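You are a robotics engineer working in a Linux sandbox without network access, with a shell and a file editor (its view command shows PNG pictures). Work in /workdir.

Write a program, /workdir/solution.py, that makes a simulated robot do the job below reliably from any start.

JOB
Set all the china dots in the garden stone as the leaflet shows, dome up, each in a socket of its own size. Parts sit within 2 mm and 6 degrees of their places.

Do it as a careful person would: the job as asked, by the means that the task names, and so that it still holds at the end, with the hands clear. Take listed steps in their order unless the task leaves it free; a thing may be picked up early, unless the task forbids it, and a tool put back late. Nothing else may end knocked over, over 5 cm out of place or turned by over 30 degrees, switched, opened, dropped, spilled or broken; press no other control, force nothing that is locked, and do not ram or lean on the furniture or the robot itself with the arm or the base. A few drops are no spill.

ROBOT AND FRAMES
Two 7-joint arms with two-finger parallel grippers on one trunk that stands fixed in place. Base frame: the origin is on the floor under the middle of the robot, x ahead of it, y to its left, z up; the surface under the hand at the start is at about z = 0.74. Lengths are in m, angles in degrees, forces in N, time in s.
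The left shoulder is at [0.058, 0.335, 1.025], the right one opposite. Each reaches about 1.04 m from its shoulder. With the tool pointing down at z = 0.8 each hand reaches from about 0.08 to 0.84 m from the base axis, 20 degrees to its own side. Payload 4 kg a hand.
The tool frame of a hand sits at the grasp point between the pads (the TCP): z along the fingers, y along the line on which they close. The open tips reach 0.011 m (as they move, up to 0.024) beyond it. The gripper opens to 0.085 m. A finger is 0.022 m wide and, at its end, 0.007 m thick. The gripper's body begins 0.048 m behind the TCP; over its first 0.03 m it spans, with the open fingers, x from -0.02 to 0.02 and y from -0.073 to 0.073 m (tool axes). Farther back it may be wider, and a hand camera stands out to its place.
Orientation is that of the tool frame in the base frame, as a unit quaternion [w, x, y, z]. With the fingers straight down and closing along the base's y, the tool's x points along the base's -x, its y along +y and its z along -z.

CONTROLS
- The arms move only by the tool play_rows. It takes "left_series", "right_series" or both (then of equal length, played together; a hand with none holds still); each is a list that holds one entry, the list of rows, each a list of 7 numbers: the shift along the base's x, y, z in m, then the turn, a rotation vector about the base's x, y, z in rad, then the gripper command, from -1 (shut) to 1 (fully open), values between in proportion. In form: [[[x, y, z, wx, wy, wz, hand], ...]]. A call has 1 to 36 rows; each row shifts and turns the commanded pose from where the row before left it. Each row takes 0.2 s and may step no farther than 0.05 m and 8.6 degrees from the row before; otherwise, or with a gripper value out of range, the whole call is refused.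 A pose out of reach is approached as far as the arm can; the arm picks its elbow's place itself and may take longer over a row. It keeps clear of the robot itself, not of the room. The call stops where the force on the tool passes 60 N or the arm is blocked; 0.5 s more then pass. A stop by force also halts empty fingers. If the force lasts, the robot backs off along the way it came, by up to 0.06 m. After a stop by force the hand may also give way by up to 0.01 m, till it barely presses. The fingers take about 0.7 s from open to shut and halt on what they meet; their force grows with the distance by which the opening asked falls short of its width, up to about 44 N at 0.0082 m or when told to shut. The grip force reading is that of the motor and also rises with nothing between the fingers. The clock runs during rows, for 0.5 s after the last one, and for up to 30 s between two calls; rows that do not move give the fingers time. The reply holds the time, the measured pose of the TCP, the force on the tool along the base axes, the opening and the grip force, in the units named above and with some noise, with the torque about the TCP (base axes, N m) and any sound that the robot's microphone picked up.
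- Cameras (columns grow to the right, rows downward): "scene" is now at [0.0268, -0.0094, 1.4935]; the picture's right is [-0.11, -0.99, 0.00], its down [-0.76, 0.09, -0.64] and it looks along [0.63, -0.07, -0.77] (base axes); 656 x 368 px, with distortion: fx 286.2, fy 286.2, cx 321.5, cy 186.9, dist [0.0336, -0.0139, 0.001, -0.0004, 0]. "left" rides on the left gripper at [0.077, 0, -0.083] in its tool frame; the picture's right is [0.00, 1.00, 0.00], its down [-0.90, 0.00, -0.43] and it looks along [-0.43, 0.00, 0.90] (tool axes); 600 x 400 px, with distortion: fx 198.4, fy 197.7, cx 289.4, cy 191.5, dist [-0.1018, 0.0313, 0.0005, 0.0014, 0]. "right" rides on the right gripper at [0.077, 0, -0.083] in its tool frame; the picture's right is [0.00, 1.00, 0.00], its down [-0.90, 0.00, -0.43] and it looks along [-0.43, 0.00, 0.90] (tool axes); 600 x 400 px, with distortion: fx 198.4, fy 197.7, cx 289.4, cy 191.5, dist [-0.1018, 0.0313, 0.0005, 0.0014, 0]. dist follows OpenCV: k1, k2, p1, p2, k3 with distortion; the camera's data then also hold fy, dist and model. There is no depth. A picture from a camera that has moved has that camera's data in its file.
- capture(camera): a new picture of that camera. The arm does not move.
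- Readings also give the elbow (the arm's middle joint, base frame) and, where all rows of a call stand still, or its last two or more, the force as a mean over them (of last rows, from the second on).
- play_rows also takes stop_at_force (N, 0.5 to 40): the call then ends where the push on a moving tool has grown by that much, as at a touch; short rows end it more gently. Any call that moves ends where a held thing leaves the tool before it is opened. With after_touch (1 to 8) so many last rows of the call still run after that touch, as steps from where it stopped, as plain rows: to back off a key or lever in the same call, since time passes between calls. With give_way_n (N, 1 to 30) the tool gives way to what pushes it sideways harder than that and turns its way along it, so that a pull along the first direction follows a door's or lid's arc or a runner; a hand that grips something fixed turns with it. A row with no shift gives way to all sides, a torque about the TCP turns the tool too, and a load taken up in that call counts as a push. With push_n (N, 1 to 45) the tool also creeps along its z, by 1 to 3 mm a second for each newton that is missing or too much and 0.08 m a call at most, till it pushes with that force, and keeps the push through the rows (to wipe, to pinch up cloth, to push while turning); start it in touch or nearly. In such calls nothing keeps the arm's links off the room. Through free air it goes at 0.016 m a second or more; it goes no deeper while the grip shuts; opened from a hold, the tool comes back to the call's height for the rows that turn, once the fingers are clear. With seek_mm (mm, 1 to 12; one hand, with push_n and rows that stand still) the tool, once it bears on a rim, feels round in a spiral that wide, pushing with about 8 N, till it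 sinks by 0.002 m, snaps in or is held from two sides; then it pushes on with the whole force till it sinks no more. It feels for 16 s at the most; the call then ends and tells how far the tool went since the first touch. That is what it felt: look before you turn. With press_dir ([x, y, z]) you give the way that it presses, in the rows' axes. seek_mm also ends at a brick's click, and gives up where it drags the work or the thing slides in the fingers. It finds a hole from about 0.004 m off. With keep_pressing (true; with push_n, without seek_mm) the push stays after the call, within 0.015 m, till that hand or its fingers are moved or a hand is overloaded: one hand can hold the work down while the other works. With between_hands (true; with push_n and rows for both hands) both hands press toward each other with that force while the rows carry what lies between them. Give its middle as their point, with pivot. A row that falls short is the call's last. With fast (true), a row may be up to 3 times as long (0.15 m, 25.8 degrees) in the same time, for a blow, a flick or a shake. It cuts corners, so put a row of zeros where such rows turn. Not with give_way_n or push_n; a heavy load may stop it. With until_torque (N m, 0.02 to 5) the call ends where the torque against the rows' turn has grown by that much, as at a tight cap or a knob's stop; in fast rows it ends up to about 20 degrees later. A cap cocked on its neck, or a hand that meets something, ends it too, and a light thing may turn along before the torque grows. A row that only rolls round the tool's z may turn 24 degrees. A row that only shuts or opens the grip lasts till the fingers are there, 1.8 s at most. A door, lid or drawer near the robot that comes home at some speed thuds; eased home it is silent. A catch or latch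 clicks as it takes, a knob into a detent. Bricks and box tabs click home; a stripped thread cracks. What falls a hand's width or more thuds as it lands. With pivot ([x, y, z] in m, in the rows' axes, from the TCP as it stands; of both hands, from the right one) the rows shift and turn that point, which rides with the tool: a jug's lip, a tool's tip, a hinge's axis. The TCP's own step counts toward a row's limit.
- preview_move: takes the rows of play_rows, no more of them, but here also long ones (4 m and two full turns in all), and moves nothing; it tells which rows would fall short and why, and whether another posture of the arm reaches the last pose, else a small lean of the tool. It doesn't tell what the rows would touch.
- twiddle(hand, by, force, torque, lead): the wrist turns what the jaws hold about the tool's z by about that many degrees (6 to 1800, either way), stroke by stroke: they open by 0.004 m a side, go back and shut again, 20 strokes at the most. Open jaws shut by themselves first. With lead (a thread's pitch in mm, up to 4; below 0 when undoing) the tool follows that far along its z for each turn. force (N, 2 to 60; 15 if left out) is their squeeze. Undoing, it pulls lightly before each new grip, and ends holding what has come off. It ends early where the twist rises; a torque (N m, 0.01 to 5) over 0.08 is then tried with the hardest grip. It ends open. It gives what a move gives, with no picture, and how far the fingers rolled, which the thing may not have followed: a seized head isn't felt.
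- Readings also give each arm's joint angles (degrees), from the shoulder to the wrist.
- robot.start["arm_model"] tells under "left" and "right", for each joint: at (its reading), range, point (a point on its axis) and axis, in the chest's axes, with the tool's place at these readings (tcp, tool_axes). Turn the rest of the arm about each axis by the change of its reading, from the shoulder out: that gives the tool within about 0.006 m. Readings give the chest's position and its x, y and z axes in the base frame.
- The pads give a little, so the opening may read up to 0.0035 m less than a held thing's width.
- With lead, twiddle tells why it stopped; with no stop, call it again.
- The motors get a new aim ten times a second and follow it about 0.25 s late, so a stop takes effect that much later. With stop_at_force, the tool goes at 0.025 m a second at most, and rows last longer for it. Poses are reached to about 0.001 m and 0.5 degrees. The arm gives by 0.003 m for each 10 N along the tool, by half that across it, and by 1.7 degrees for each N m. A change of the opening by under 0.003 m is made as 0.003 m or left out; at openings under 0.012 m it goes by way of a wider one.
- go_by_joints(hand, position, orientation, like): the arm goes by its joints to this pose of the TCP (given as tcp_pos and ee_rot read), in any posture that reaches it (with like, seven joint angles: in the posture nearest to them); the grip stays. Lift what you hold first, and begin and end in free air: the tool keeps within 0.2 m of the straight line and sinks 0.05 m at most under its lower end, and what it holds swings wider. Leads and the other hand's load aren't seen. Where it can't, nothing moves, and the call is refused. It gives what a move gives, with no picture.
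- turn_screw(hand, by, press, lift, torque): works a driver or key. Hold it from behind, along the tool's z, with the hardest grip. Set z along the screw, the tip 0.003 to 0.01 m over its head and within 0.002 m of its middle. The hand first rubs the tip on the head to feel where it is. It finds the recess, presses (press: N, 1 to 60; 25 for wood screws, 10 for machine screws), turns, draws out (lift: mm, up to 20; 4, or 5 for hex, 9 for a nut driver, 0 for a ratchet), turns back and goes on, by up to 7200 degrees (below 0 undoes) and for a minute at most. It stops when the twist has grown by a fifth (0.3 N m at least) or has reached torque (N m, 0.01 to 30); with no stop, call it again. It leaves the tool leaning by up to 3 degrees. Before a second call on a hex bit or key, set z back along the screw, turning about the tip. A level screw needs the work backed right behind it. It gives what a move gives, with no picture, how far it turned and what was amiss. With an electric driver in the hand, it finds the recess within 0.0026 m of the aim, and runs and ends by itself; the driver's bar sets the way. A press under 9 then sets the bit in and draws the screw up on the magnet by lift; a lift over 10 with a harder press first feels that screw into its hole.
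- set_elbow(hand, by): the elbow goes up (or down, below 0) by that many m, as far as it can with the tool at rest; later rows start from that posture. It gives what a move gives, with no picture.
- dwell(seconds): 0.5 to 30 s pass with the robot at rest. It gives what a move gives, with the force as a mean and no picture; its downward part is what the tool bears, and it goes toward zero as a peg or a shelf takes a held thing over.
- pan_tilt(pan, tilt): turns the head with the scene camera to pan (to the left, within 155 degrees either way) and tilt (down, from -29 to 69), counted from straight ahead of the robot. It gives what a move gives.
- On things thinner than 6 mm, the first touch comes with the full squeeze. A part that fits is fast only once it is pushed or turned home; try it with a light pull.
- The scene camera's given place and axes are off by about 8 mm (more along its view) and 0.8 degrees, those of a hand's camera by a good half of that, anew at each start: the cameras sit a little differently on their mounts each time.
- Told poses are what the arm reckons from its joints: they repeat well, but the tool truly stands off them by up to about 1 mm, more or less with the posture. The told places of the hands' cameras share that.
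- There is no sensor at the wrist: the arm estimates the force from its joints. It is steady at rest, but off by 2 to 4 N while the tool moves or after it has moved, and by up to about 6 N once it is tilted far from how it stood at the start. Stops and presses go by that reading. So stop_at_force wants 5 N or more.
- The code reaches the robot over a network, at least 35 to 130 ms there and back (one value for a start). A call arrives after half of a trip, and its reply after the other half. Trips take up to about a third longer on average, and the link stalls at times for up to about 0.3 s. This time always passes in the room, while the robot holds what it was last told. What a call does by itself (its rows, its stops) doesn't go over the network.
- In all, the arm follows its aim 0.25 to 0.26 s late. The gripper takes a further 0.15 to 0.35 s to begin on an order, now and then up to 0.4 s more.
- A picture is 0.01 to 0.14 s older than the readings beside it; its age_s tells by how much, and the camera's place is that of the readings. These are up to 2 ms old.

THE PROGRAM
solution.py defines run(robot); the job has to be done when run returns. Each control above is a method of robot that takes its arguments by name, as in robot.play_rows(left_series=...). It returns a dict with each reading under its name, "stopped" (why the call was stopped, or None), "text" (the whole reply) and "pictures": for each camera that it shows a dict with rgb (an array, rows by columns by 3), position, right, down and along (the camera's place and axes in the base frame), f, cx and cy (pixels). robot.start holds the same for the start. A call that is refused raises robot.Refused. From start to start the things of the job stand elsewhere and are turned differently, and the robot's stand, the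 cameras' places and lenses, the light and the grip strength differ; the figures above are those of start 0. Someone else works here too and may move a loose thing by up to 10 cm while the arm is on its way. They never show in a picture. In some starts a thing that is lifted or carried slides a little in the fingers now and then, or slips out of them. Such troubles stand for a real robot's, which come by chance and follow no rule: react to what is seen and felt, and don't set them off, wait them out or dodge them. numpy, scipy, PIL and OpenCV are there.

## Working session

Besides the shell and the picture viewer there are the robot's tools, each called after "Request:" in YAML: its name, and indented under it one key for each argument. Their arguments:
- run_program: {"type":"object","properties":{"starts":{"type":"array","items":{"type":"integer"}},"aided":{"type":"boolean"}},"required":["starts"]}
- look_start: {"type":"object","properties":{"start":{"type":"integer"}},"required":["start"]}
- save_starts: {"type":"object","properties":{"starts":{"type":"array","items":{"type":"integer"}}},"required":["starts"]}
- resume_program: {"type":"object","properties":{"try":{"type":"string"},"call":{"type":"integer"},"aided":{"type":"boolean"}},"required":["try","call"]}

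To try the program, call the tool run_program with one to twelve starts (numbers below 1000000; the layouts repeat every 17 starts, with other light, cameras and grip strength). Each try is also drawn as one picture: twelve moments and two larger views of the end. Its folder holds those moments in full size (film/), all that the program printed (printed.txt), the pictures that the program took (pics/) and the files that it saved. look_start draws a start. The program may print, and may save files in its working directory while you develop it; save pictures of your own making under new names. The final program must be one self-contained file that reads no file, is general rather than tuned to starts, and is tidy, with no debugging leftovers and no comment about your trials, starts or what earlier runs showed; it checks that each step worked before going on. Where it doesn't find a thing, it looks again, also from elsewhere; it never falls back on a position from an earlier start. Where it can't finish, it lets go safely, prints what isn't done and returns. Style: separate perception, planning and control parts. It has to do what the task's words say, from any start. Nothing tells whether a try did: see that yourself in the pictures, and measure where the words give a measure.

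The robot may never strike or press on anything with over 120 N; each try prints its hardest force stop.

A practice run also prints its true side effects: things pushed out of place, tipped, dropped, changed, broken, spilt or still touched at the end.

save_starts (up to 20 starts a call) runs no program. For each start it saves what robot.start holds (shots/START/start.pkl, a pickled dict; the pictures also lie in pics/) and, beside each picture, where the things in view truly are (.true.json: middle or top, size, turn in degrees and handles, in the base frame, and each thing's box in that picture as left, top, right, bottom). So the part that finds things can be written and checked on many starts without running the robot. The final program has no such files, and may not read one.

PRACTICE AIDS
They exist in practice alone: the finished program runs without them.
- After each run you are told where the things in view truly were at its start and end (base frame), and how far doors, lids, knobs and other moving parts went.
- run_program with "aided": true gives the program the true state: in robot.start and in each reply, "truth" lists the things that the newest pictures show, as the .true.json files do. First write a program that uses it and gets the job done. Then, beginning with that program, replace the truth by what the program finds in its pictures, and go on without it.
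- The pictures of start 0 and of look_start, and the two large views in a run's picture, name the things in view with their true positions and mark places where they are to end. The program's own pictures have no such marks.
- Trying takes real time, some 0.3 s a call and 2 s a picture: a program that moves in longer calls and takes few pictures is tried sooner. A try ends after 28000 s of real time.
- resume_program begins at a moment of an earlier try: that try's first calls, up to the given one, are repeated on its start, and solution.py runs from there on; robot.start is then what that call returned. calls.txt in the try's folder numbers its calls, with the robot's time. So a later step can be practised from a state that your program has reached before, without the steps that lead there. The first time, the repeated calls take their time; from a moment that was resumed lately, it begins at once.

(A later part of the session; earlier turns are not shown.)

View /tmp/a.png

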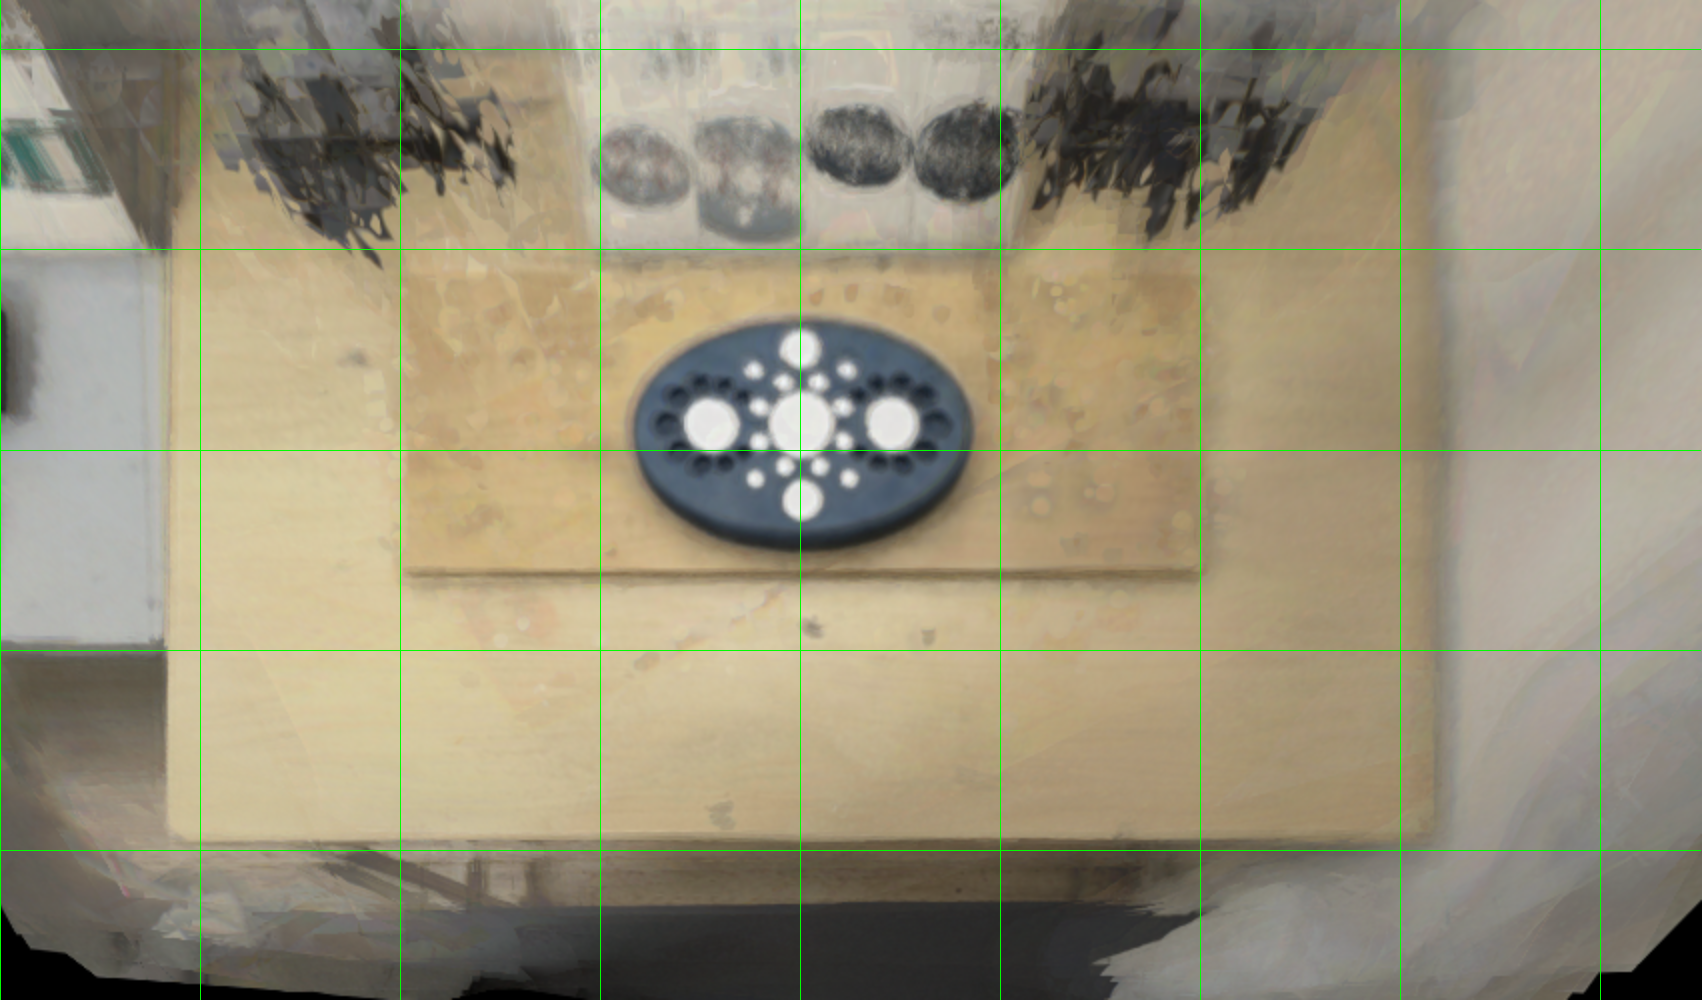

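```bash
cd /workdir; mkdir -p src; cat > src/a_model.py <<'E'
"""Set the china dots in the garden stone, dome up, in the leaflet's order (largest first).

Parts of this file: model, perception, planning, control, and the job that uses them.
Lengths are in m, angles in degrees, places in the robot's base frame unless said otherwise.
"""
from dataclasses import dataclass, replace

import cv2
import numpy as np
from scipy.ndimage import map_coordinates
from scipy.spatial.transform import Rotation

# ======================================================================================
# Model: the kit, the work place and the robot's hands
# ======================================================================================

MM = 0.001
UP = np.array([0.0, 0.0, 1.0])


def mirrored(*quarter):
    """Rows (x, y, value) of a pattern with two mirror axes, from one quarter of it in mm."""
    rows = {(sx * x * MM, sy * y * MM, value) for x, y, value in quarter for sx in (1, -1) for sy in (1, -1)}
    return np.array(sorted(rows))


# Dots by size, in the order of the leaflet's steps: a plain shank under a shallow dome.
SIZE_NAMES = ("largest", "large", "medium", "small", "smallest")
RADII = np.array([12.0, 10.3, 8.8, 7.6, 6.5]) * MM
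SHANK = 19.0 * MM
DOME_RISE = 0.32                        # of the radius

# The stone's frame: origin in the middle of its top, y along its length, x away from the robot.
STONE_HALF = np.array([0.106, 0.165])
PAINTED_DISCS = mirrored((0, 0, 31.5 * MM), (72.3, 0, 18.7 * MM), (0, 86.7, 25.6 * MM), (40.1, 16.6, 8.4 * MM),
                         (16.6, 40.1, 8.4 * MM), (51.9, 44.9, 7.9 * MM))
SOCKETS = mirrored((0, 128.7, 0), (25.9, 117.6, 1), (38.3, 95.9, 2), (37.0, 73.5, 3), (27.1, 56.2, 4))
PAINT_RISE = 0.4 * MM
SOCKET_DEPTH = 8.0 * MM

# What surrounds the stone, in its frame, as (x from, x to, y from, y to).
BOARD = (-0.12, 0.18, -0.40, 0.40)
TABLE = (-0.385, 0.40, -0.63, 0.63)
LEAFLET = (0.192, 0.40, -0.225, 0.225)
LEAFLET_HEIGHT = 0.32
BOARD_BELOW_STONE = 28.0 * MM
TABLE_BELOW_STONE = 37.0 * MM
NOMINAL_TABLE_Z = 0.74

HANDS = ("left", "right")
OUTWARD = {"left": 1.0, "right": -1.0}
SHOULDERS = {hand: np.array([0.058, 0.335 * OUTWARD[hand], 1.025]) for hand in HANDS}
TCP_TO_WRIST = 0.309
ARM_REACH = 0.724                       # shoulder to wrist, with the elbow still a little bent
CAMERA_IN_TOOL = np.array([0.077, 0.0, -0.083])
FULL_OPENING = 0.085
FINGER_HALF_WIDTH = 11.0 * MM


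def unit(vector):
    return vector / np.linalg.norm(vector, axis=-1, keepdims=True)


def heading(angle):
    """The level unit vector at this angle from the base's x."""
    return np.array([np.cos(np.radians(angle)), np.sin(np.radians(angle)), 0.0])


def azimuth(vector):
    return float(np.degrees(np.arctan2(vector[1], vector[0])))


def about_z(angle):
    return np.column_stack([heading(angle), heading(angle + 90.0), UP])


def across(axis):
    """Two unit vectors at right angles to a unit axis and to each other."""
    first = unit(np.cross(axis, UP if abs(axis[2]) < 0.9 else heading(0.0)))
    return first, np.cross(axis, first)


def tip_reach(opening):
    """How far the finger tips stand beyond the TCP: they swing on links."""
    link = 56.8 * MM
    return 24.0 * MM - link + np.sqrt(link ** 2 - (opening / 2 - 5.4 * MM) ** 2)


@dataclass(frozen=True)
class Pose:
    """A tool pose with the closing line level.

    yaw is the way the hand camera faces, not wrapped, so that it also tells the way round for
    the wrist. lean is the fingers' angle from straight down towards that side.
    """
    position: np.ndarray
    yaw: float
    lean: float = 0.0

    @property
    def axes(self):
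        ahead, lean = heading(self.yaw), np.radians(self.lean)
        z = ahead * np.sin(lean) - UP * np.cos(lean)
        y = heading(self.yaw + 90.0)
        return np.column_stack([np.cross(y, z), y, z])

    def shifted(self, shift):
        return replace(self, position=self.position + shift)

    def at_height(self, z):
        return self.shifted((z - self.position[2]) * UP)

    def towards(self, other, part):
        return Pose(self.position + part * (other.position - self.position),
                    self.yaw + part * (other.yaw - self.yaw), self.lean + part * (other.lean - self.lean))


@dataclass(frozen=True)
class StonePose:
    origin: np.ndarray
    yaw: float

    def to_base(self, local):
        return local @ about_z(self.yaw).T + self.origin

    def to_local(self, points):
        return (points - self.origin) @ about_z(self.yaw)

    def socket(self, index):
        """The middle of a socket's mouth."""
        return self.to_base(np.array([*SOCKETS[index, :2], 0.0]))


@dataclass(eq=False)
class Dot:
    middle: np.ndarray                  # of the shank
    axis: np.ndarray                    # from the foot to the dome
    size: int

    @property
    def radius(self):
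        return RADII[self.size]

    @property
    def foot(self):
        return self.middle - self.axis * SHANK / 2

    @property
    def tilt(self):
        return float(np.degrees(np.arccos(np.clip(self.axis[2], -1.0, 1.0))))


E
cat > src/b_stone.py <<'E'
# ======================================================================================
# Perception
# ======================================================================================

class View:
    """A picture with its camera. mount is the camera's offset (mm, mrad) from its told place."""

    FINGER_ROW = 228                    # a hand camera sees the own fingers from this row on

    def __init__(self, picture, mount=None):
        self.picture = picture
        self.rgb = np.asarray(picture["rgb"], np.float32)
        self.focal = np.array([picture["f"], picture.get("fy", picture["f"])])
        self.centre = np.array([picture["cx"], picture["cy"]])
        self.dist = np.asarray(picture.get("dist", np.zeros(5)), float)
        self.on_hand = mount is not None
        self.grey = self.rgb.mean(axis=2)
        self.set_mount(np.zeros(6) if mount is None else mount)

    def set_mount(self, mount):
        told = np.column_stack([self.picture[name] for name in ("right", "down", "along")])
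        self.origin = np.asarray(self.picture["position"]) + told @ mount[:3] * MM
        self.axes = told @ Rotation.from_rotvec(mount[3:] * 1e-3).as_matrix()

    def project(self, points):
        local = (points - self.origin) @ self.axes
        depth = np.maximum(local[..., 2], 0.3 * np.hypot(local[..., 0], local[..., 1]) + 1e-6)
        x, y = local[..., 0] / depth, local[..., 1] / depth
        k1, k2, p1, p2, k3 = self.dist
        r2 = x * x + y * y
        radial = 1 + r2 * (k1 + r2 * (k2 + r2 * k3))
        bent = np.stack([x * radial + 2 * p1 * x * y + p2 * (r2 + 2 * x * x),
                         y * radial + 2 * p2 * x * y + p1 * (r2 + 2 * y * y)], axis=-1)
        return bent * self.focal + self.centre

    def rays(self, pixels):
        flat = ((np.reshape(pixels, (-1, 1, 2)) - self.centre) / self.focal).astype(float)
        until = (cv2.TERM_CRITERIA_COUNT, 20, 0.0)
        plain = cv2.undistortPointsIter(flat, np.eye(3), self.dist, None, None, until)[:, 0]
        rays = unit(np.column_stack([plain, np.ones(len(plain))])) @ self.axes.T
        return rays.reshape(*np.shape(pixels)[:-1], 3)

    def on_level(self, pixels, z):
        """Where the pixels' rays meet the level plane at height z."""
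        rays = self.rays(pixels)
        return self.origin + rays * (z - self.origin[2]) / np.minimum(rays[..., 2:], -0.02)

    def shows(self, pixels, margin=3.0):
        """Whether pixels lie in the picture and clear of the own gripper."""
        rows, columns = self.grey.shape
        u, v = pixels[..., 0], pixels[..., 1]
        last_row = rows
        if self.on_hand:
            last_row = self.FINGER_ROW + np.clip((np.abs(u - columns / 2) - 115) * 0.7, 0, 100)
        return (u > margin) & (u < columns - 1 - margin) & (v > margin) & (v < last_row - margin)

    def pixel_size(self, point):
        return float((point - self.origin) @ self.axes[:, 2] / self.focal[0])


def sample(image, pixels):
    """Interpolated values of an image at pixel places; pixels has the shape (rows, columns, 2)."""
    return cv2.remap(image, pixels.astype(np.float32), None, cv2.INTER_CUBIC, borderMode=cv2.BORDER_REPLICATE)


STEP = 0.25                             # pixels between the samples of a profile across an edge


def profiles_across(image, pixels, normals, reach):
    """The image's fall over one pixel along each normal, at offsets up to reach: (offsets, falls)."""
    offsets = np.arange(-reach - 0.5, reach + 0.5 + STEP / 2, STEP)
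    values = sample(image, pixels[:, None] + offsets[:, None] * normals[:, None])
    return offsets[2:-2], values[:, :-4] - values[:, 4:]


def peaks(offsets, response):
    """Place and height of each row's highest peak; the height is 0 where it lies at an end."""
    best = response.argmax(axis=1)
    inner = np.clip(best, 1, len(offsets) - 2)
    before, top, after = (response[np.arange(len(best)), inner + k] for k in (-1, 0, 1))
    fine = np.clip(0.5 * (before - after) / np.minimum(before - 2 * top + after, -1e-9), -1, 1)
    return offsets[inner] + STEP * fine, np.where(best == inner, np.maximum(top, 0.0), 0.0)


def robust_step(misses, start, spread, tolerance, weights=1.0, home=0.0):
    """One Gauss-Newton step on misses(x), soft against outliers, with a prior of home +- spread."""
    first = misses(start)
    slopes = np.column_stack([(misses(start + 0.01 * e) - first) / 0.01 for e in np.eye(len(start))])
    prior = 1.0 / np.asarray(spread, float) ** 2
    step = np.zeros(len(start))
    for _ in range(5):
        w = weights / (1 + ((first + slopes @ step) / tolerance) ** 2)
        step = -np.linalg.solve(slopes.T @ (slopes * w[:, None]) + np.diag(prior),
                                slopes.T @ (w * first) + prior * (start - home))
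    return start + step


# ---- the stone -----------------------------------------------------------------------

def stone_pattern(local):
    """+1 on the painted discs, -1 on the bare stone, 0 off it."""
    painted = (np.linalg.norm(local[..., None, :2] - PAINTED_DISCS[:, :2], axis=-1) < PAINTED_DISCS[:, 2]).any(axis=-1)
    return np.where(painted, 1.0, -1.0) * (np.linalg.norm(local[..., :2] / STONE_HALF, axis=-1) < 0.95)


def level_grid(middle, half, pitch):
    steps = np.arange(-round(half / pitch), round(half / pitch) + 1) * pitch
    return middle + np.stack(np.broadcast_arrays(steps[:, None], steps[None, :], 0.0), axis=-1)


def match_stone(view, middle, distance, yaws, pitch):
    """The best match of the painted pattern within a distance of middle: (StonePose, likeness)."""
    grid = level_grid(middle, STONE_HALF[1] + distance, pitch)
    pixels = view.project(grid)
    seen = view.shows(pixels).astype(np.float32)
    light = np.log(np.maximum(sample(view.grey, pixels), 8.0)) * seen
    patch = level_grid(np.zeros(3), STONE_HALF[1], pitch)
    best = (None, -1.0)
    for yaw in yaws:
        pattern = stone_pattern(patch @ about_z(yaw)).astype(np.float32)
        area = np.abs(pattern)
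        count, sum_p, sum_l, sum_ll, sum_lp = (
            cv2.matchTemplate(image, template, cv2.TM_CCORR).astype(float) for image, template in
            ((seen, area), (seen, pattern), (light, area), (light * light, area), (light, pattern)))
        n = np.maximum(count, 1.0)
        spread = np.maximum(n - sum_p ** 2 / n, 1.0) * np.maximum(sum_ll - sum_l ** 2 / n, 0.05 * n)
        likeness = (sum_lp - sum_l * sum_p / n) / np.sqrt(spread) * (count > 0.3 * area.sum())
        i, j = np.unravel_index(likeness.argmax(), likeness.shape)
        if likeness[i, j] > best[1]:
            best = (StonePose(grid[i + len(patch) // 2, j + len(patch) // 2], float(yaw)), float(likeness[i, j]))
    return best


def spot_stone(view):
    """The stone's rough pose from an overview picture, or None."""
    middle = np.array([0.6, 0.0, NOMINAL_TABLE_Z + TABLE_BELOW_STONE])
    rough, _ = match_stone(view, middle, 0.35, np.arange(-90, 90, 6), 4 * MM)
    stone, likeness = match_stone(view, rough.origin, 0.012, rough.yaw + np.arange(-4, 5), 2 * MM)
    return stone if likeness > 0.65 else None


def disc_rims():
    """Points round the painted discs and their outward directions, in the stone's frame."""
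    outward = [np.array([heading(a) for a in np.linspace(0, 360, int(np.sqrt(r / MM) * 8), endpoint=False)])
               for r in PAINTED_DISCS[:, 2]]
    points = [np.array([x, y, PAINT_RISE]) + r * out for (x, y, r), out in zip(PAINTED_DISCS, outward)]
    return np.vstack(points), np.vstack(outward)


RIM_POINTS, RIM_OUTWARD = disc_rims()


@dataclass
class Trace:
    """Edges of the painted discs as found in one view."""
    view: View
    points: np.ndarray
    pixels: np.ndarray
    normals: np.ndarray

    def misses(self, points_in_base):
        return np.sum((self.view.project(points_in_base) - self.pixels) * self.normals, axis=1)


def trace_discs(view, place, reach):
    """Search the discs' edges within reach pixels of where place(points) puts them."""
    pixels = view.project(place(RIM_POINTS))
    along = unit(view.project(place(RIM_POINTS + MM * np.cross(UP, RIM_OUTWARD))) - pixels + 1e-9)
    normals = np.column_stack([-along[:, 1], along[:, 0]])
    outward = view.project(place(RIM_POINTS + MM * RIM_OUTWARD)) - pixels
    normals *= np.sign(np.sum(normals * outward, axis=1))[:, None]
    offset, strength = peaks(*profiles_across(view.grey, pixels, normals, reach))
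    pixels = pixels + offset[:, None] * normals
    beyond = sample(view.grey, (pixels + 2.0 * normals)[:, None])[:, 0]
    good = view.shows(pixels) & (strength > 10.0) & (strength > 0.2 * beyond)
    return Trace(view, RIM_POINTS[good], pixels[good], normals[good])


def fit_stone(view, guess, leeway):
    """Fit the stone to one view: (StonePose, Trace), or None where it isn't seen well.

    leeway is how far (mm) the view's height may be off; it lets the stone tip a little too.
    """
    def placed(x):
        turn = Rotation.from_rotvec(x[3:6] * 1e-3).as_matrix()
        return lambda points: (guess.to_base(points) - guess.origin) @ turn.T + guess.origin + x[:3] * MM

    x = np.zeros(7)
    for reach in (6.0, 4.0, 2.5, 1.5):
        trace = trace_discs(view, placed(x), reach)
        if len(trace.points) < 60:
            return None
        x = robust_step(lambda y: trace.misses(placed(y)(trace.points)) + y[6], x,
                        [20, 20, leeway, leeway, leeway, 100, 0.5], 0.15 * reach + 0.1)
    if np.sum(np.abs(trace.misses(placed(x)(trace.points)) + x[6]) < 0.4) < max(60, 0.6 * len(trace.points)):
        return None
    return StonePose(guess.origin + x[:3] * MM, guess.yaw + np.degrees(x[5] * 1e-3)), trace


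def find_stone(view, guess, distance, leeway):
    """Like fit_stone, for a guess that may be off by some distance."""
    turns = np.arange(-1, 1.1, 0.25) * max(4.0, 100 * distance)
    rough, likeness = match_stone(view, guess.origin, distance, guess.yaw + turns, 1.5 * MM)
    return fit_stone(view, rough, leeway) if likeness > 0.5 else None


def calibrate(traces, guess):
    """A hand camera's mount and the stone's pose, from views with the tool turned and leant."""
    def stone_at(x):
        return StonePose(guess.origin + x[6:9] * MM, guess.yaw + np.degrees(x[9] * 1e-3))

    def misses(x):
        parts = []
        for trace, arm_error in zip(traces, x[11:].reshape(-1, 3)):
            trace.view.set_mount(x[:6])
            parts.append(trace.misses(stone_at(x).to_base(trace.points) + arm_error * MM) + x[10])
        return np.concatenate(parts)

    spread = np.concatenate([[5, 5, 5, 10, 10, 10, 50, 50, 1.5, 200, 0.5], np.full(3 * len(traces), 0.3)])
    x = np.zeros(len(spread))
    for tolerance in (10.0, 2.0, 0.5, 0.3):
        x = robust_step(misses, x, spread, tolerance)
    return x[:6], stone_at(x), float(np.median(np.abs(misses(x))))


E
cat > src/e_arm.py <<'E'
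# ======================================================================================
# Control
# ======================================================================================

class Arm:
    """One arm with its gripper and camera. It keeps track of the pose that the arm aims at."""

    ROW_TURN = 8.0
    MAX_ROWS = 36

    def __init__(self, robot, hand):
        self.robot, self.hand = robot, hand
        self.reading = robot.start
        self.mount = np.zeros(6)
        self.stone = None               # the stone's pose as this arm reckons it
        self.asked_opening = FULL_OPENING
        self.aim_position, self.aim_axes = self.position, self.axes
        self.pose = self._measured_pose(0.0)

    @property
    def position(self):
        return np.array(self.reading[self.hand + "_tcp_pos"], float)

    @property
    def axes(self):
        w, x, y, z = self.reading[self.hand + "_ee_rot"]
        return Rotation.from_quat([x, y, z, w]).as_matrix()

    @property
    def opening(self):
        return self.reading[self.hand + "_opening"]

    def look(self):
        return View(self.robot.capture(camera=self.hand)["pictures"][self.hand], self.mount)

    def _measured_pose(self, near_yaw):
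        axes = self.axes
        yaw = near_yaw + (azimuth(axes[:, 1]) - 90.0 - near_yaw + 180.0) % 360.0 - 180.0
        return Pose(self.position, yaw, float(np.degrees(np.arctan2(axes[:, 2] @ heading(yaw), -axes[2, 2]))))

    def _steps(self, path, row_length, row_turn):
        steps, last = [], self.pose
        for pose in path:
            turn = np.hypot(pose.yaw - last.yaw, pose.lean - last.lean)
            count = int(np.ceil(max(np.linalg.norm(pose.position - last.position) / row_length, turn / row_turn, 1)))
            steps += [last.towards(pose, (k + 1) / count) for k in range(count)]
            last = pose
        return steps

    def _rows(self, steps):
        rows, position, axes = [], self.aim_position, self.aim_axes
        grip = 2 * self.asked_opening / FULL_OPENING - 1
        for step in steps:
            turn = Rotation.from_matrix(step.axes @ axes.T).as_rotvec()
            rows.append([float(value) for value in (*(step.position - position), *turn, grip)])
            position, axes = step.position, step.axes
        return rows

    def _play(self, rows, **options):
        self.reading = self.robot.play_rows(**{self.hand + "_series": [rows]}, **options)

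    def _rest_where_it_is(self, near_yaw):
        self.aim_position, self.aim_axes = self.position, self.axes
        self.pose = self._measured_pose(near_yaw)

    def can_follow(self, path):
        """Whether the arm can take this path from where it is; nothing moves."""
        reply = self.robot.preview_move(**{self.hand + "_series": [self._rows(self._steps(path, 0.5, 45.0))]})
        return "short" not in reply["text"]

    def move(self, *path, row_length=0.04):
        """Go through the poses in turn; returns whether the last one was reached."""
        steps = self._steps(path, row_length, self.ROW_TURN)
        steps.append(steps[-1])
        for first in range(0, len(steps), self.MAX_ROWS):
            part = steps[first:first + self.MAX_ROWS]
            self._play(self._rows(part))
            miss = self.position - part[-1].position
            twist = Rotation.from_matrix(self.axes @ part[-1].axes.T).as_rotvec()
            if self.reading["stopped"] or np.linalg.norm(miss) > 4 * MM or np.degrees(np.linalg.norm(twist)) > 2.5:
                nearest = min(part, key=lambda step: np.linalg.norm(step.axes - self.axes))
                self._rest_where_it_is(nearest.yaw)
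                return False
            self.pose = part[-1]
            self.aim_position = self.pose.position + 0.25 * miss
            self.aim_axes = Rotation.from_rotvec(0.25 * twist).as_matrix() @ self.pose.axes
        return True

    def feel(self, pose, force):
        """Go slowly and straight to a pose; returns whether a touch of this force ended the move."""
        start = self.pose
        steps = self._steps([pose], max(3 * MM, np.linalg.norm(pose.position - start.position) / 30), self.ROW_TURN)
        self._play(self._rows(steps), stop_at_force=force)
        line = pose.position - start.position
        touched = bool(self.reading["stopped"])
        part = (self.position - start.position) @ line / (line @ line) if touched else 1.0
        self.pose = start.towards(pose, part)
        self.aim_position, self.aim_axes = self.pose.position, steps[-1].axes
        return touched

    def set_opening(self, opening):
        """Drive the fingers to an opening (0 grips) and wait for them."""
        self.asked_opening = opening
        self._play([[0.0] * 6 + [2 * opening / FULL_OPENING - 1]])


E
cat > dev/rec.py <<'E'

import pickle as _pickle
def _collect(robot):
    arms={h:Arm(robot,h) for h in HANDS}; log=[]
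    truth={}
    def note(r):
        for t in r.get('truth',[]): truth[(t['name'],tuple(t['centre']))]=t
    note(robot.start)
    def look(a,tag,**kw):
        v=a.look(); log.append(dict(hand=a.hand,tag=tag,pic=v.picture,pose=(a.pose.position,a.pose.yaw,a.pose.lean),tcp=a.position,axes=a.axes,J=a.reading[a.hand+'_joint angles'],**kw)); return v
    def reach(h,p): return np.linalg.norm(p.position-TCP_TO_WRIST*p.axes[:,2]-SHOULDERS[h])<ARM_REACH
    def neutral(h,p): return azimuth(p-SHOULDERS[h])+10*OUTWARD[h]
    def cam_at(h,c,dyaw=0,lean=0):
        for back in np.arange(0,.3,.01):
            cc=c-back*heading(azimuth(c-SHOULDERS[h]))
            for l in np.arange(0,26,5) if dyaw==0 else [0]:
                p=Pose(np.zeros(3),neutral(h,cc)+dyaw*OUTWARD[h],lean+l); p=p.shifted(cc-p.axes@CAMERA_IN_TOOL)
                if reach(h,p) and st.to_local(p.position)[0]<0.16: return p
    def go(a,p):
        ok=a.move(p)
        if not ok: print('FAILED',a.hand,p,a.reading['stopped'],a.reading[a.hand+'_joint angles'])
    st=spot_stone(View(robot.start['pictures']['scene'])); print(st)
    park={h:Pose(np.array([.36,.42*OUTWARD[h],.98]),35*OUTWARD[h]) for h in HANDS}
    for h in HANDS: go(arms[h],park[h])
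    log.append(dict(tag='scene',hand='scene',pic=robot.capture(camera='scene')['pictures']['scene']))
    cal={}
    for h in HANDS:
        a=arms[h]; s=OUTWARD[h]; tr=[]
        for x,y,z,dyaw,lean in [(-.05,.04,.20,0,0),(-.04,.06,.145,0,0),(-.13,.06,.145,0,28),(-.03,.02,.16,70,0),(0.02,.05,.16,150,0),(-.02,.07,.19,0,-18)]:
            go(a,cam_at(h,st.to_base(np.array([x,y*s,z])),dyaw,lean)); v=look(a,'cal')
            f=find_stone(v,st,.03,8)
            if f: tr.append(f[1])
        a.mount,a.stone,q=calibrate(tr,st); print(h,len(tr),np.round(a.mount,2),a.stone,q); cal[h]=(a.mount,a.stone.origin,a.stone.yaw)
        for x,y in [(-.04,.15),(-.04,.38),(-.24,.38),(-.24,.10)]:
            go(a,cam_at(h,st.to_base(np.array([x,y*s,.23])))); look(a,'survey')
        a.set_opening(0.042)
        T=[t for t in truth.values() if st.to_local(np.array(t['centre']))[1]*s>0]
        T.sort(key=lambda t:-t['tilt'])
        for t in T[:2]+T[2::2]:
            c=np.array(t['centre'])
            go(a,cam_at(h,np.array([c[0],c[1],.915]))); look(a,'A',t=t)
            for l in np.arange(0,40,5):
                p=Pose(np.zeros(3),neutral(h,c),l); p=p.shifted(c-p.axes[:,2]*.052)
                if reach(h,p): break
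            go(a,p.at_height(.832)); go(a,p); look(a,'B',t=t); go(a,p.at_height(.832))
        go(a,park[h])
    _pickle.dump(dict(log=log,cal=cal,truth=list(truth.values())),open('log.pkl','wb'))
run=_collect
E
cat src/a_model.py src/b_stone.py src/e_arm.py > dev/lib.py; python3 - <<'E'
import sys,time; sys.path.insert(0,'dev')
from lib import *
import pickle
for s in range(17):
    v=View(pickle.load(open(f'shots/{s}/start.pkl','rb'))['pictures']['scene']); t=time.time()
    st=spot_stone(v); print(s,np.round(st.origin,3),st.yaw,round(match_stone(v,st.origin,.01,[st.yaw],.002)[1],2),round(time.time()-t,1),end=' | ')
L=pickle.load(open('runs/004_start0/log.pkl','rb')); st=StonePose(np.array([.683,-.103,.777]),0)
for h in HANDS:
    tr=[]; t=time.time()
    for l in L:
        if l['cam']==h:
            f=find_stone(View(l['pictures'][h],np.zeros(6)),st,.03,8)
            if f: tr.append(f[1])
    print(h,[len(t.points) for t in tr],calibrate(tr,st),time.time()-t)
E
cat dev/lib.py dev/rec.py > solution.py
```

```text
0 [ 0.682 -0.104  0.777] 0.0 0.78 0.5 | 1 [0.622 0.032 0.777] 0.0 0.84 0.5 | 2 [ 0.566 -0.052  0.777] 0.0 0.81 0.5 | 3 [ 0.558 -0.084  0.777] 0.0 0.84 0.5 | 4 [0.634 0.02  0.777] 0.0 0.83 0.5 | 5 [0.606 0.062 0.777] 0.0 0.77 0.5 | 6 [0.584 0.072 0.777] 0.0 0.83 0.5 | 7 [0.646 0.004 0.777] -1.0 0.79 0.5 | 8 [ 0.57  -0.044  0.777] 0.0 0.82 0.5 | 9 [0.6   0.01  0.777] 0.0 0.8 0.5 | 10 [ 0.636 -0.024  0.777] 0.0 0.83 0.5 | 11 [ 0.568 -0.03   0.777] 0.0 0.83 0.5 | 12 [ 0.624 -0.142  0.777] 1.0 0.82 0.5 | 13 [0.542 0.008 0.777] 0.0 0.83 0.5 | 14 [ 0.572 -0.084  0.777] 1.0 0.83 0.5 | 15 [ 0.634 -0.084  0.777] 1.0 0.83 0.5 | 16 [0.62  0.014 0.777] -1.0 0.83 0.5 | left [451, 451, 451, 443, 443, 441, 379, 395, 395, 424] (array([-0.54595904,  1.34299265, -3.80535039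, -1.4274237 , 12.35648684,
       -0.51906811]), StonePose(origin=array([ 0.67263311, -0.0916227 ,  0.77602931]), yaw=np.float64(0.011471899768950071)), 0.14058447505537658) 3.7490711212158203
right [464, 449, 424, 419, 420, 423, 287, 305, 299, 420] (array([-4.71326229, -3.62578648, -2.55368027, -9.32654538,  0.71187405,
        5.7087641 ]), StonePose(origin=array([ 0.67216456, -0.08885294,  0.77804986]), yaw=np.float64(0.11597719257587286)), 0.15761938040449666) 3.6003565788269043
```

Request:
run_program:
  starts: [0,1,4]
  aided: true

```text
start 0: the program ran to its end; ended at 135 s after 107 calls; force stops 0; side effects: none; picture: runs/006_start0/film.png
truly, at the start (base frame, m): largest china dot middle [0.825, 0.231, 0.76], turned 19.0 degrees; largest china dot middle [0.64, -0.514, 0.751], turned 5.0 degrees; large china dot middle [0.632, 0.305, 0.76], turned -92.0 degrees; large china dot middle [0.816, -0.097, 0.76], turned 9.0 degrees; large china dot middle [0.724, -0.52, 0.75], turned -7.0 degrees; large china dot middle [0.615, -0.384, 0.76], turned -91.0 degrees; medium china dot middle [0.754, -0.299, 0.76], turned -101.0 degrees; medium china dot middle [0.584, -0.501, 0.751], turned 76.0 degrees; medium china dot middle [0.729, 0.124, 0.76], turned -90.0 degrees; medium china dot middle [0.704, 0.332, 0.749], turned -176.0 degrees; small china dot middle [0.738, -0.461, 0.76], turned -113.0 degrees; small china dot middle [0.671, -0.306, 0.76], turned -90.0 degrees; small china dot middle [0.576, 0.18, 0.76], turned -104.0 degrees; small china dot middle [0.487, -0.023, 0.751], turned 161.0 degrees; smallest china dot middle [0.579, -0.285, 0.759], turned 30.0 degrees; smallest china dot middle [0.769, 0.194, 0.759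], turned -136.0 degrees
truly, at the end (base frame, m): largest china dot middle [0.825, 0.231, 0.76], turned 19.0 degrees; largest china dot middle [0.64, -0.514, 0.751], turned 5.0 degrees; large china dot middle [0.632, 0.305, 0.76], turned -92.0 degrees; large china dot middle [0.816, -0.097, 0.76], turned 9.0 degrees; large china dot middle [0.724, -0.52, 0.75], turned -7.0 degrees; large china dot middle [0.615, -0.384, 0.76], turned -91.0 degrees; medium china dot middle [0.754, -0.299, 0.76], turned -101.0 degrees; medium china dot middle [0.584, -0.501, 0.751], turned 76.0 degrees; medium china dot middle [0.729, 0.124, 0.76], turned -90.0 degrees; medium china dot middle [0.704, 0.332, 0.749], turned -176.0 degrees; small china dot middle [0.738, -0.461, 0.76], turned -113.0 degrees; small china dot middle [0.671, -0.306, 0.76], turned -90.0 degrees; small china dot middle [0.576, 0.18, 0.76], turned -104.0 degrees; small china dot middle [0.487, -0.023, 0.751], turned 161.0 degrees; smallest china dot middle [0.579, -0.285, 0.759], turned 30.0 degrees; smallest china dot middle [0.769, 0.194, 0.759], turned -136.0 degrees
StonePose(origin=array([ 0.682, -0.104,  0.777]), yaw=0.0)
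left 6 [ 0.06  1.33 -3.99 -0.99  8.54  1.86] StonePose(origin=array([ 0.67231205, -0.09108699,  0.77599032]), yaw=np.float64(-0.12650188727143702)) 0.16556455293287664
right 6 [-4.39 -3.93 -2.34 -8.74 -1.04  6.13] StonePose(origin=array([ 0.67197535, -0.08868767,  0.77761364]), yaw=np.float64(0.0988565287978569)) 0.16435249754934242

start 1: the program ran to its end; ended at 131 s after 113 calls; force stops 0; side effects: none; picture: runs/006_start1/film.png
truly, at the start (base frame, m): largest china dot middle [0.61, 0.274, 0.76], turned 8.0 degrees; largest china dot middle [0.743, -0.254, 0.76], turned 25.0 degrees; large china dot middle [0.52, 0.301, 0.76], turned -45.0 degrees; large china dot middle [0.777, 0.209, 0.76], turned -125.0 degrees; large china dot middle [0.657, -0.274, 0.76], turned 59.0 degrees; large china dot middle [0.438, 0.047, 0.751], turned 157.0 degrees; medium china dot middle [0.776, -0.133, 0.76], turned -71.0 degrees; medium china dot middle [0.432, -0.143, 0.751], turned -40.0 degrees; medium china dot middle [0.767, 0.085, 0.76], turned -91.0 degrees; medium china dot middle [0.608, 0.429, 0.749], turned 6.0 degrees; small china dot middle [0.694, -0.234, 0.76], turned 146.0 degrees; small china dot middle [0.765, -0.061, 0.76], turned 124.0 degrees; small china dot middle [0.573, 0.422, 0.747], turned -180.0 degrees; small china dot middle [0.502, 0.264, 0.76], turned 105.0 degrees; smallest china dot middle [0.541, -0.384, 0.759], turned -177.0 degrees; smallest china dot middle [0.666, 0.381, 0.759], turned 142.0 degrees
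truly, at the end (base frame, m): largest china dot middle [0.61, 0.274, 0.76], turned 8.0 degrees; largest china dot middle [0.743, -0.254, 0.76], turned 25.0 degrees; large china dot middle [0.52, 0.301, 0.76], turned -45.0 degrees; large china dot middle [0.777, 0.209, 0.76], turned -125.0 degrees; large china dot middle [0.657, -0.274, 0.76], turned 59.0 degrees; large china dot middle [0.438, 0.047, 0.751], turned 157.0 degrees; medium china dot middle [0.776, -0.133, 0.76], turned -71.0 degrees; medium china dot middle [0.432, -0.143, 0.751], turned -40.0 degrees; medium china dot middle [0.767, 0.085, 0.76], turned -91.0 degrees; medium china dot middle [0.608, 0.429, 0.749], turned 6.0 degrees; small china dot middle [0.694, -0.234, 0.76], turned 146.0 degrees; small china dot middle [0.765, -0.061, 0.76], turned 124.0 degrees; small china dot middle [0.573, 0.422, 0.747], turned -180.0 degrees; small china dot middle [0.502, 0.264, 0.76], turned 105.0 degrees; smallest china dot middle [0.541, -0.384, 0.759], turned -177.0 degrees; smallest china dot middle [0.666, 0.381, 0.759], turned 142.0 degrees
StonePose(origin=array([0.622, 0.032, 0.777]), yaw=0.0)
left 6 [ 2.17 -0.55 -0.3   2.61 -4.36 -5.13] StonePose(origin=array([0.62296162, 0.01027783, 0.7761695 ]), yaw=np.float64(0.030636449515936418)) 0.16188724867362414
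right 6 [-1.42 -3.37  3.3  -7.79 -0.02  0.49] StonePose(origin=array([0.62158873, 0.009351  , 0.77637057]), yaw=np.float64(0.2157336191548402)) 0.17232361533953225

start 4: the program ran to its end; ended at 131 s after 113 calls; force stops 0; side effects: none; picture: runs/006_start4/film.png
truly, at the start (base frame, m): largest china dot middle [0.709, 0.238, 0.76], turned -47.0 degrees; largest china dot middle [0.692, -0.348, 0.76], turned 144.0 degrees; large china dot middle [0.476, 0.395, 0.75], turned -87.0 degrees; large china dot middle [0.621, 0.224, 0.76], turned -90.0 degrees; large china dot middle [0.672, -0.224, 0.76], turned 174.0 degrees; large china dot middle [0.471, 0.057, 0.751], turned -99.0 degrees; medium china dot middle [0.714, -0.2, 0.76], turned -18.0 degrees; medium china dot middle [0.546, -0.222, 0.76], turned -147.0 degrees; medium china dot middle [0.767, 0.192, 0.76], turned 173.0 degrees; medium china dot middle [0.734, 0.335, 0.76], turned -41.0 degrees; small china dot middle [0.76, -0.309, 0.76], turned 163.0 degrees; small china dot middle [0.616, -0.185, 0.76], turned 14.0 degrees; small china dot middle [0.387, 0.19, 0.751], turned 175.0 degrees; small china dot middle [0.403, 0.258, 0.751], turned 142.0 degrees; smallest china dot middle [0.595, -0.274, 0.759], turned 44.0 degrees; smallest china dot middle [0.637, 0.358, 0.759], turned 159.0 degrees
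truly, at the end (base frame, m): largest china dot middle [0.709, 0.238, 0.76], turned -47.0 degrees; largest china dot middle [0.692, -0.348, 0.76], turned 144.0 degrees; large china dot middle [0.476, 0.395, 0.75], turned -87.0 degrees; large china dot middle [0.621, 0.224, 0.76], turned -90.0 degrees; large china dot middle [0.672, -0.224, 0.76], turned 174.0 degrees; large china dot middle [0.471, 0.057, 0.751], turned -99.0 degrees; medium china dot middle [0.714, -0.2, 0.76], turned -18.0 degrees; medium china dot middle [0.546, -0.222, 0.76], turned -147.0 degrees; medium china dot middle [0.767, 0.192, 0.76], turned 173.0 degrees; medium china dot middle [0.734, 0.335, 0.76], turned -41.0 degrees; small china dot middle [0.76, -0.309, 0.76], turned 163.0 degrees; small china dot middle [0.616, -0.185, 0.76], turned 14.0 degrees; small china dot middle [0.387, 0.19, 0.751], turned 175.0 degrees; small china dot middle [0.403, 0.258, 0.751], turned 142.0 degrees; smallest china dot middle [0.595, -0.274, 0.759], turned 44.0 degrees; smallest china dot middle [0.637, 0.358, 0.759], turned 159.0 degrees
StonePose(origin=array([0.634, 0.02 , 0.777]), yaw=0.0)
left 6 [ 2.39  1.99 -3.44 -6.01  0.5   0.43] StonePose(origin=array([0.62356926, 0.01028694, 0.77649832]), yaw=np.float64(0.050068836284115154)) 0.16074663519750262
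right 6 [ 2.92  1.92  9.57 -4.49  1.68  0.04] StonePose(origin=array([0.6216261 , 0.01021797, 0.77689537]), yaw=np.float64(0.32588216996981284)) 0.17857260754650794
```

Request:
run_program:
  starts: [5,9,11,14]
  aided: true

```text
start 5: the program ran to its end; ended at 122 s after 107 calls; force stops 0; side effects: none; picture: runs/007_start5/film.png
truly, at the start (base frame, m): largest china dot middle [0.689, 0.432, 0.76], turned -93.0 degrees; largest china dot middle [0.755, -0.252, 0.76], turned -85.0 degrees; large china dot middle [0.557, 0.368, 0.76], turned 71.0 degrees; large china dot middle [0.76, 0.195, 0.76], turned 107.0 degrees; large china dot middle [0.66, -0.28, 0.76], turned -127.0 degrees; large china dot middle [0.527, -0.209, 0.76], turned -137.0 degrees; medium china dot middle [0.778, 0.008, 0.76], turned 151.0 degrees; medium china dot middle [0.569, -0.355, 0.749], turned 1.0 degrees; medium china dot middle [0.679, 0.274, 0.76], turned -90.0 degrees; medium china dot middle [0.738, 0.282, 0.76], turned -47.0 degrees; small china dot middle [0.612, -0.294, 0.76], turned -24.0 degrees; small china dot middle [0.77, -0.045, 0.76], turned 22.0 degrees; small china dot middle [0.48, 0.354, 0.747], turned -99.0 degrees; small china dot middle [0.573, 0.424, 0.76], turned 72.0 degrees; smallest china dot middle [0.459, -0.22, 0.75], turned -116.0 degrees; smallest china dot middle [0.738, 0.316, 0.759], turned -71.0 degrees
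truly, at the end (base frame, m): largest china dot middle [0.689, 0.432, 0.76], turned -93.0 degrees; largest china dot middle [0.755, -0.252, 0.76], turned -85.0 degrees; large china dot middle [0.557, 0.368, 0.76], turned 71.0 degrees; large china dot middle [0.76, 0.195, 0.76], turned 107.0 degrees; large china dot middle [0.66, -0.28, 0.76], turned -127.0 degrees; large china dot middle [0.527, -0.209, 0.76], turned -137.0 degrees; medium china dot middle [0.778, 0.008, 0.76], turned 151.0 degrees; medium china dot middle [0.569, -0.355, 0.749], turned 1.0 degrees; medium china dot middle [0.679, 0.274, 0.76], turned -90.0 degrees; medium china dot middle [0.738, 0.282, 0.76], turned -47.0 degrees; small china dot middle [0.612, -0.294, 0.76], turned -24.0 degrees; small china dot middle [0.77, -0.045, 0.76], turned 22.0 degrees; small china dot middle [0.48, 0.354, 0.747], turned -99.0 degrees; small china dot middle [0.573, 0.424, 0.76], turned 72.0 degrees; smallest china dot middle [0.459, -0.22, 0.75], turned -116.0 degrees; smallest china dot middle [0.696, -0.281, 0.759], turned 80.0 degrees
StonePose(origin=array([0.606, 0.062, 0.777]), yaw=0.0)
FAILED left Pose(position=array([0.62129389, 0.14426928, 0.854     ]), yaw=53.968330896191326, lean=0) None [62.7, 81.7, 107.4, 85.8, -83.5, 94.7, -175.5]
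FAILED left Pose(position=array([0.56827279, 0.16295654, 0.854     ]), yaw=138.56474845332855, lean=0) None [62.8, 81.6, 107.3, 85.8, -83.6, 94.7, -175.4]
left 6 [ 4.42  0.74  2.63 -5.01  0.51 -2.92] StonePose(origin=array([0.6224162 , 0.05870768, 0.77602187]), yaw=np.float64(0.010541277322432483)) 0.16220265994666558
right 6 [ 3.89  0.18 -3.57  1.07  1.3   2.96] StonePose(origin=array([0.6238857 , 0.05890942, 0.77699436]), yaw=np.float64(-0.05509302889221529)) 0.1782551389573898

start 9: the program ran to its end; ended at 120 s after 107 calls; force stops 0; side effects: none; picture: runs/007_start9/film.png
truly, at the start (base frame, m): largest china dot middle [0.617, 0.385, 0.76], turned -13.0 degrees; largest china dot middle [0.654, -0.264, 0.76], turned 48.0 degrees; large china dot middle [0.504, 0.299, 0.76], turned 110.0 degrees; large china dot middle [0.622, 0.209, 0.76], turned -90.0 degrees; large china dot middle [0.657, -0.375, 0.76], turned -122.0 degrees; large china dot middle [0.476, -0.202, 0.75], turned 89.0 degrees; medium china dot middle [0.729, -0.184, 0.76], turned 154.0 degrees; medium china dot middle [0.55, -0.413, 0.748], turned 175.0 degrees; medium china dot middle [0.763, 0.17, 0.76], turned 113.0 degrees; medium china dot middle [0.634, 0.247, 0.76], turned 31.0 degrees; small china dot middle [0.746, -0.31, 0.76], turned -116.0 degrees; small china dot middle [0.674, -0.188, 0.76], turned 44.0 degrees; small china dot middle [0.446, 0.35, 0.751], turned -174.0 degrees; small china dot middle [0.455, 0.284, 0.751], turned -155.0 degrees; smallest china dot middle [0.528, -0.272, 0.759], turned 160.0 degrees; smallest china dot middle [0.712, 0.342, 0.759], turned 36.0 degrees
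truly, at the end (base frame, m): largest china dot middle [0.617, 0.385, 0.76], turned -13.0 degrees; largest china dot middle [0.654, -0.264, 0.76], turned 48.0 degrees; large china dot middle [0.504, 0.299, 0.76], turned 110.0 degrees; large china dot middle [0.553, 0.255, 0.76], turned -86.0 degrees; large china dot middle [0.657, -0.375, 0.76], turned -122.0 degrees; large china dot middle [0.476, -0.202, 0.75], turned 89.0 degrees; medium china dot middle [0.729, -0.184, 0.76], turned 154.0 degrees; medium china dot middle [0.55, -0.413, 0.748], turned 175.0 degrees; medium china dot middle [0.763, 0.17, 0.76], turned 113.0 degrees; medium china dot middle [0.634, 0.247, 0.76], turned 31.0 degrees; small china dot middle [0.746, -0.31, 0.76], turned -116.0 degrees; small china dot middle [0.674, -0.188, 0.76], turned 44.0 degrees; small china dot middle [0.446, 0.35, 0.751], turned -174.0 degrees; small china dot middle [0.455, 0.284, 0.751], turned -155.0 degrees; smallest china dot middle [0.528, -0.272, 0.759], turned 160.0 degrees; smallest china dot middle [0.712, 0.342, 0.759], turned 36.0 degrees
StonePose(origin=array([0.6  , 0.01 , 0.777]), yaw=0.0)
left 6 [ 5.29 -0.64  1.58  6.27 -9.14  0.86] StonePose(origin=array([0.62243576, 0.00926608, 0.77600259]), yaw=np.float64(-0.12613199215376256)) 0.17636376460317632
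right 6 [ 2.68 -4.76 -2.94  1.47  4.01  1.64] StonePose(origin=array([0.62343871, 0.00790393, 0.77713325]), yaw=np.float64(-0.04232069005941744)) 0.15700721521426803

start 11: the program ran to its end; ended at 121 s after 107 calls; force stops 0; side effects: none; picture: runs/007_start11/film.png
truly, at the start (base frame, m): largest china dot middle [0.633, 0.38, 0.751], turned 174.0 degrees; largest china dot middle [0.718, -0.353, 0.76], turned -124.0 degrees; large china dot middle [0.375, 0.158, 0.751], turned 41.0 degrees; large china dot middle [0.711, 0.141, 0.76], turned -161.0 degrees; large china dot middle [0.672, -0.335, 0.76], turned 98.0 degrees; large china dot middle [0.421, -0.292, 0.751], turned -116.0 degrees; medium china dot middle [0.722, -0.19, 0.76], turned 9.0 degrees; medium china dot middle [0.49, -0.461, 0.748], turned -8.0 degrees; medium china dot middle [0.717, 0.033, 0.76], turned -64.0 degrees; medium china dot middle [0.59, 0.368, 0.751], turned -100.0 degrees; small china dot middle [0.647, -0.44, 0.76], turned -176.0 degrees; small china dot middle [0.571, -0.256, 0.76], turned -90.0 degrees; small china dot middle [0.461, 0.336, 0.76], turned -94.0 degrees; small china dot middle [0.456, 0.176, 0.76], turned 140.0 degrees; smallest china dot middle [0.342, -0.315, 0.75], turned -35.0 degrees; smallest china dot middle [0.722, 0.216, 0.759], turned -146.0 degrees
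truly, at the end (base frame, m): largest china dot middle [0.633, 0.38, 0.751], turned 174.0 degrees; largest china dot middle [0.718, -0.353, 0.76], turned -124.0 degrees; large china dot middle [0.375, 0.158, 0.751], turned 41.0 degrees; large china dot middle [0.711, 0.141, 0.76], turned -161.0 degrees; large china dot middle [0.672, -0.335, 0.76], turned 98.0 degrees; large china dot middle [0.421, -0.292, 0.751], turned -116.0 degrees; medium china dot middle [0.722, -0.19, 0.76], turned 9.0 degrees; medium china dot middle [0.49, -0.461, 0.748], turned -8.0 degrees; medium china dot middle [0.717, 0.033, 0.76], turned -64.0 degrees; medium china dot middle [0.59, 0.368, 0.751], turned -100.0 degrees; small china dot middle [0.647, -0.44, 0.76], turned -176.0 degrees; small china dot middle [0.571, -0.256, 0.76], turned -90.0 degrees; small china dot middle [0.461, 0.336, 0.76], turned -94.0 degrees; small china dot middle [0.456, 0.176, 0.76], turned 140.0 degrees; smallest china dot middle [0.342, -0.315, 0.75], turned -35.0 degrees; smallest china dot middle [0.722, 0.216, 0.759], turned -146.0 degrees
StonePose(origin=array([ 0.568, -0.03 ,  0.777]), yaw=0.0)
left 6 [-3.17  3.94  4.6  -4.49  4.48  0.29] StonePose(origin=array([ 0.57200321, -0.04165306,  0.77613127]), yaw=np.float64(-0.044057337128108644)) 0.17853435827949532
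right 6 [ 4.9   0.61  3.14 -6.72 -0.23  3.97] StonePose(origin=array([ 0.57371928, -0.04108552,  0.77650422]), yaw=np.float64(0.03808062738113724)) 0.1729941806479245

start 14: the program ran to its end; ended at 138 s after 113 calls; force stops 0; side effects: none; picture: runs/007_start14/film.png
truly, at the start (base frame, m): largest china dot middle [0.694, 0.165, 0.76], turned 149.0 degrees; largest china dot middle [0.705, -0.464, 0.76], turned -109.0 degrees; large china dot middle [0.519, 0.243, 0.76], turned 71.0 degrees; large china dot middle [0.724, 0.002, 0.76], turned 151.0 degrees; large china dot middle [0.559, -0.462, 0.76], turned 118.0 degrees; large china dot middle [0.503, -0.451, 0.76], turned -112.0 degrees; medium china dot middle [0.725, -0.179, 0.76], turned 1.0 degrees; medium china dot middle [0.483, -0.513, 0.749], turned 180.0 degrees; medium china dot middle [0.652, 0.107, 0.76], turned 88.0 degrees; medium china dot middle [0.695, 0.252, 0.76], turned -37.0 degrees; small china dot middle [0.728, -0.327, 0.76], turned -59.0 degrees; small china dot middle [0.718, -0.272, 0.76], turned 140.0 degrees; small china dot middle [0.462, 0.1, 0.76], turned -130.0 degrees; small china dot middle [0.424, 0.19, 0.747], turned -92.0 degrees; smallest china dot middle [0.403, -0.031, 0.75], turned -75.0 degrees; smallest china dot middle [0.653, 0.193, 0.759], turned 115.0 degrees
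truly, at the end (base frame, m): largest china dot middle [0.694, 0.165, 0.76], turned 149.0 degrees; largest china dot middle [0.705, -0.464, 0.76], turned -109.0 degrees; large china dot middle [0.519, 0.243, 0.76], turned 71.0 degrees; large china dot middle [0.724, 0.002, 0.76], turned 151.0 degrees; large china dot middle [0.559, -0.462, 0.76], turned 118.0 degrees; large china dot middle [0.503, -0.451, 0.76], turned -112.0 degrees; medium china dot middle [0.725, -0.179, 0.76], turned 1.0 degrees; medium china dot middle [0.483, -0.513, 0.749], turned 180.0 degrees; medium china dot middle [0.652, 0.107, 0.76], turned 88.0 degrees; medium china dot middle [0.695, 0.252, 0.76], turned -37.0 degrees; small china dot middle [0.728, -0.327, 0.76], turned -59.0 degrees; small china dot middle [0.718, -0.272, 0.76], turned 140.0 degrees; small china dot middle [0.462, 0.1, 0.76], turned -130.0 degrees; small china dot middle [0.424, 0.19, 0.747], turned -92.0 degrees; smallest china dot middle [0.403, -0.031, 0.75], turned -75.0 degrees; smallest china dot middle [0.653, 0.193, 0.759], turned 115.0 degrees
StonePose(origin=array([ 0.572, -0.084,  0.777]), yaw=1.0)
left 6 [ 0.4   3.84 -6.08  2.46  6.98  6.47] StonePose(origin=array([ 0.57313603, -0.09050951,  0.77645902]), yaw=np.float64(-0.22645803775993678)) 0.149969852884836
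right 6 [ 0.4  -0.97  5.24  4.88  5.26  0.54] StonePose(origin=array([ 0.57226763, -0.09149204,  0.77673472]), yaw=np.float64(-0.06390763633538099)) 0.16821349039251446
```

```bash
cd /workdir; cat > dev/data.py <<'E'
import pickle,glob
def load():
    D={}
    for f in sorted(glob.glob('runs/00[67]_start*/log.pkl')):
        D[int(f.split('start')[1].split('/')[0])]=pickle.load(open(f,'rb'))
    return D
E
python3 - <<'E'
import sys; sys.path.insert(0,'dev')
from lib import *; from data import load
D=load(); rows=[]
for s,h,k in ((1,'left',1),(4,'right',2),(5,'right',1),(11,'left',1)):
    l=[l for l in D[s]['log'] if l['tag']=='survey' and l['hand']==h][k]
    rgb=l['pic']['rgb'][:300]; f=np.log(cv2.GaussianBlur(rgb.astype(np.float32),(0,0),.7)+4)
    c=f[...,2]-.5*(f[...,0]+f[...,1]); c8=np.clip((c+1)*200,0,255).astype(np.uint8); bg=cv2.medianBlur(c8,31)/200.-1
    g=lambda x:np.repeat(np.clip(x,0,255).astype(np.uint8)[...,None],3,2)
    rows.append(np.hstack([rgb,g((c+.7)*300),g((c-bg)*700+60)]))
cv2.imwrite('/tmp/a.png',np.vstack(rows)[...,::-1])
E
```

```text
(no output)
```

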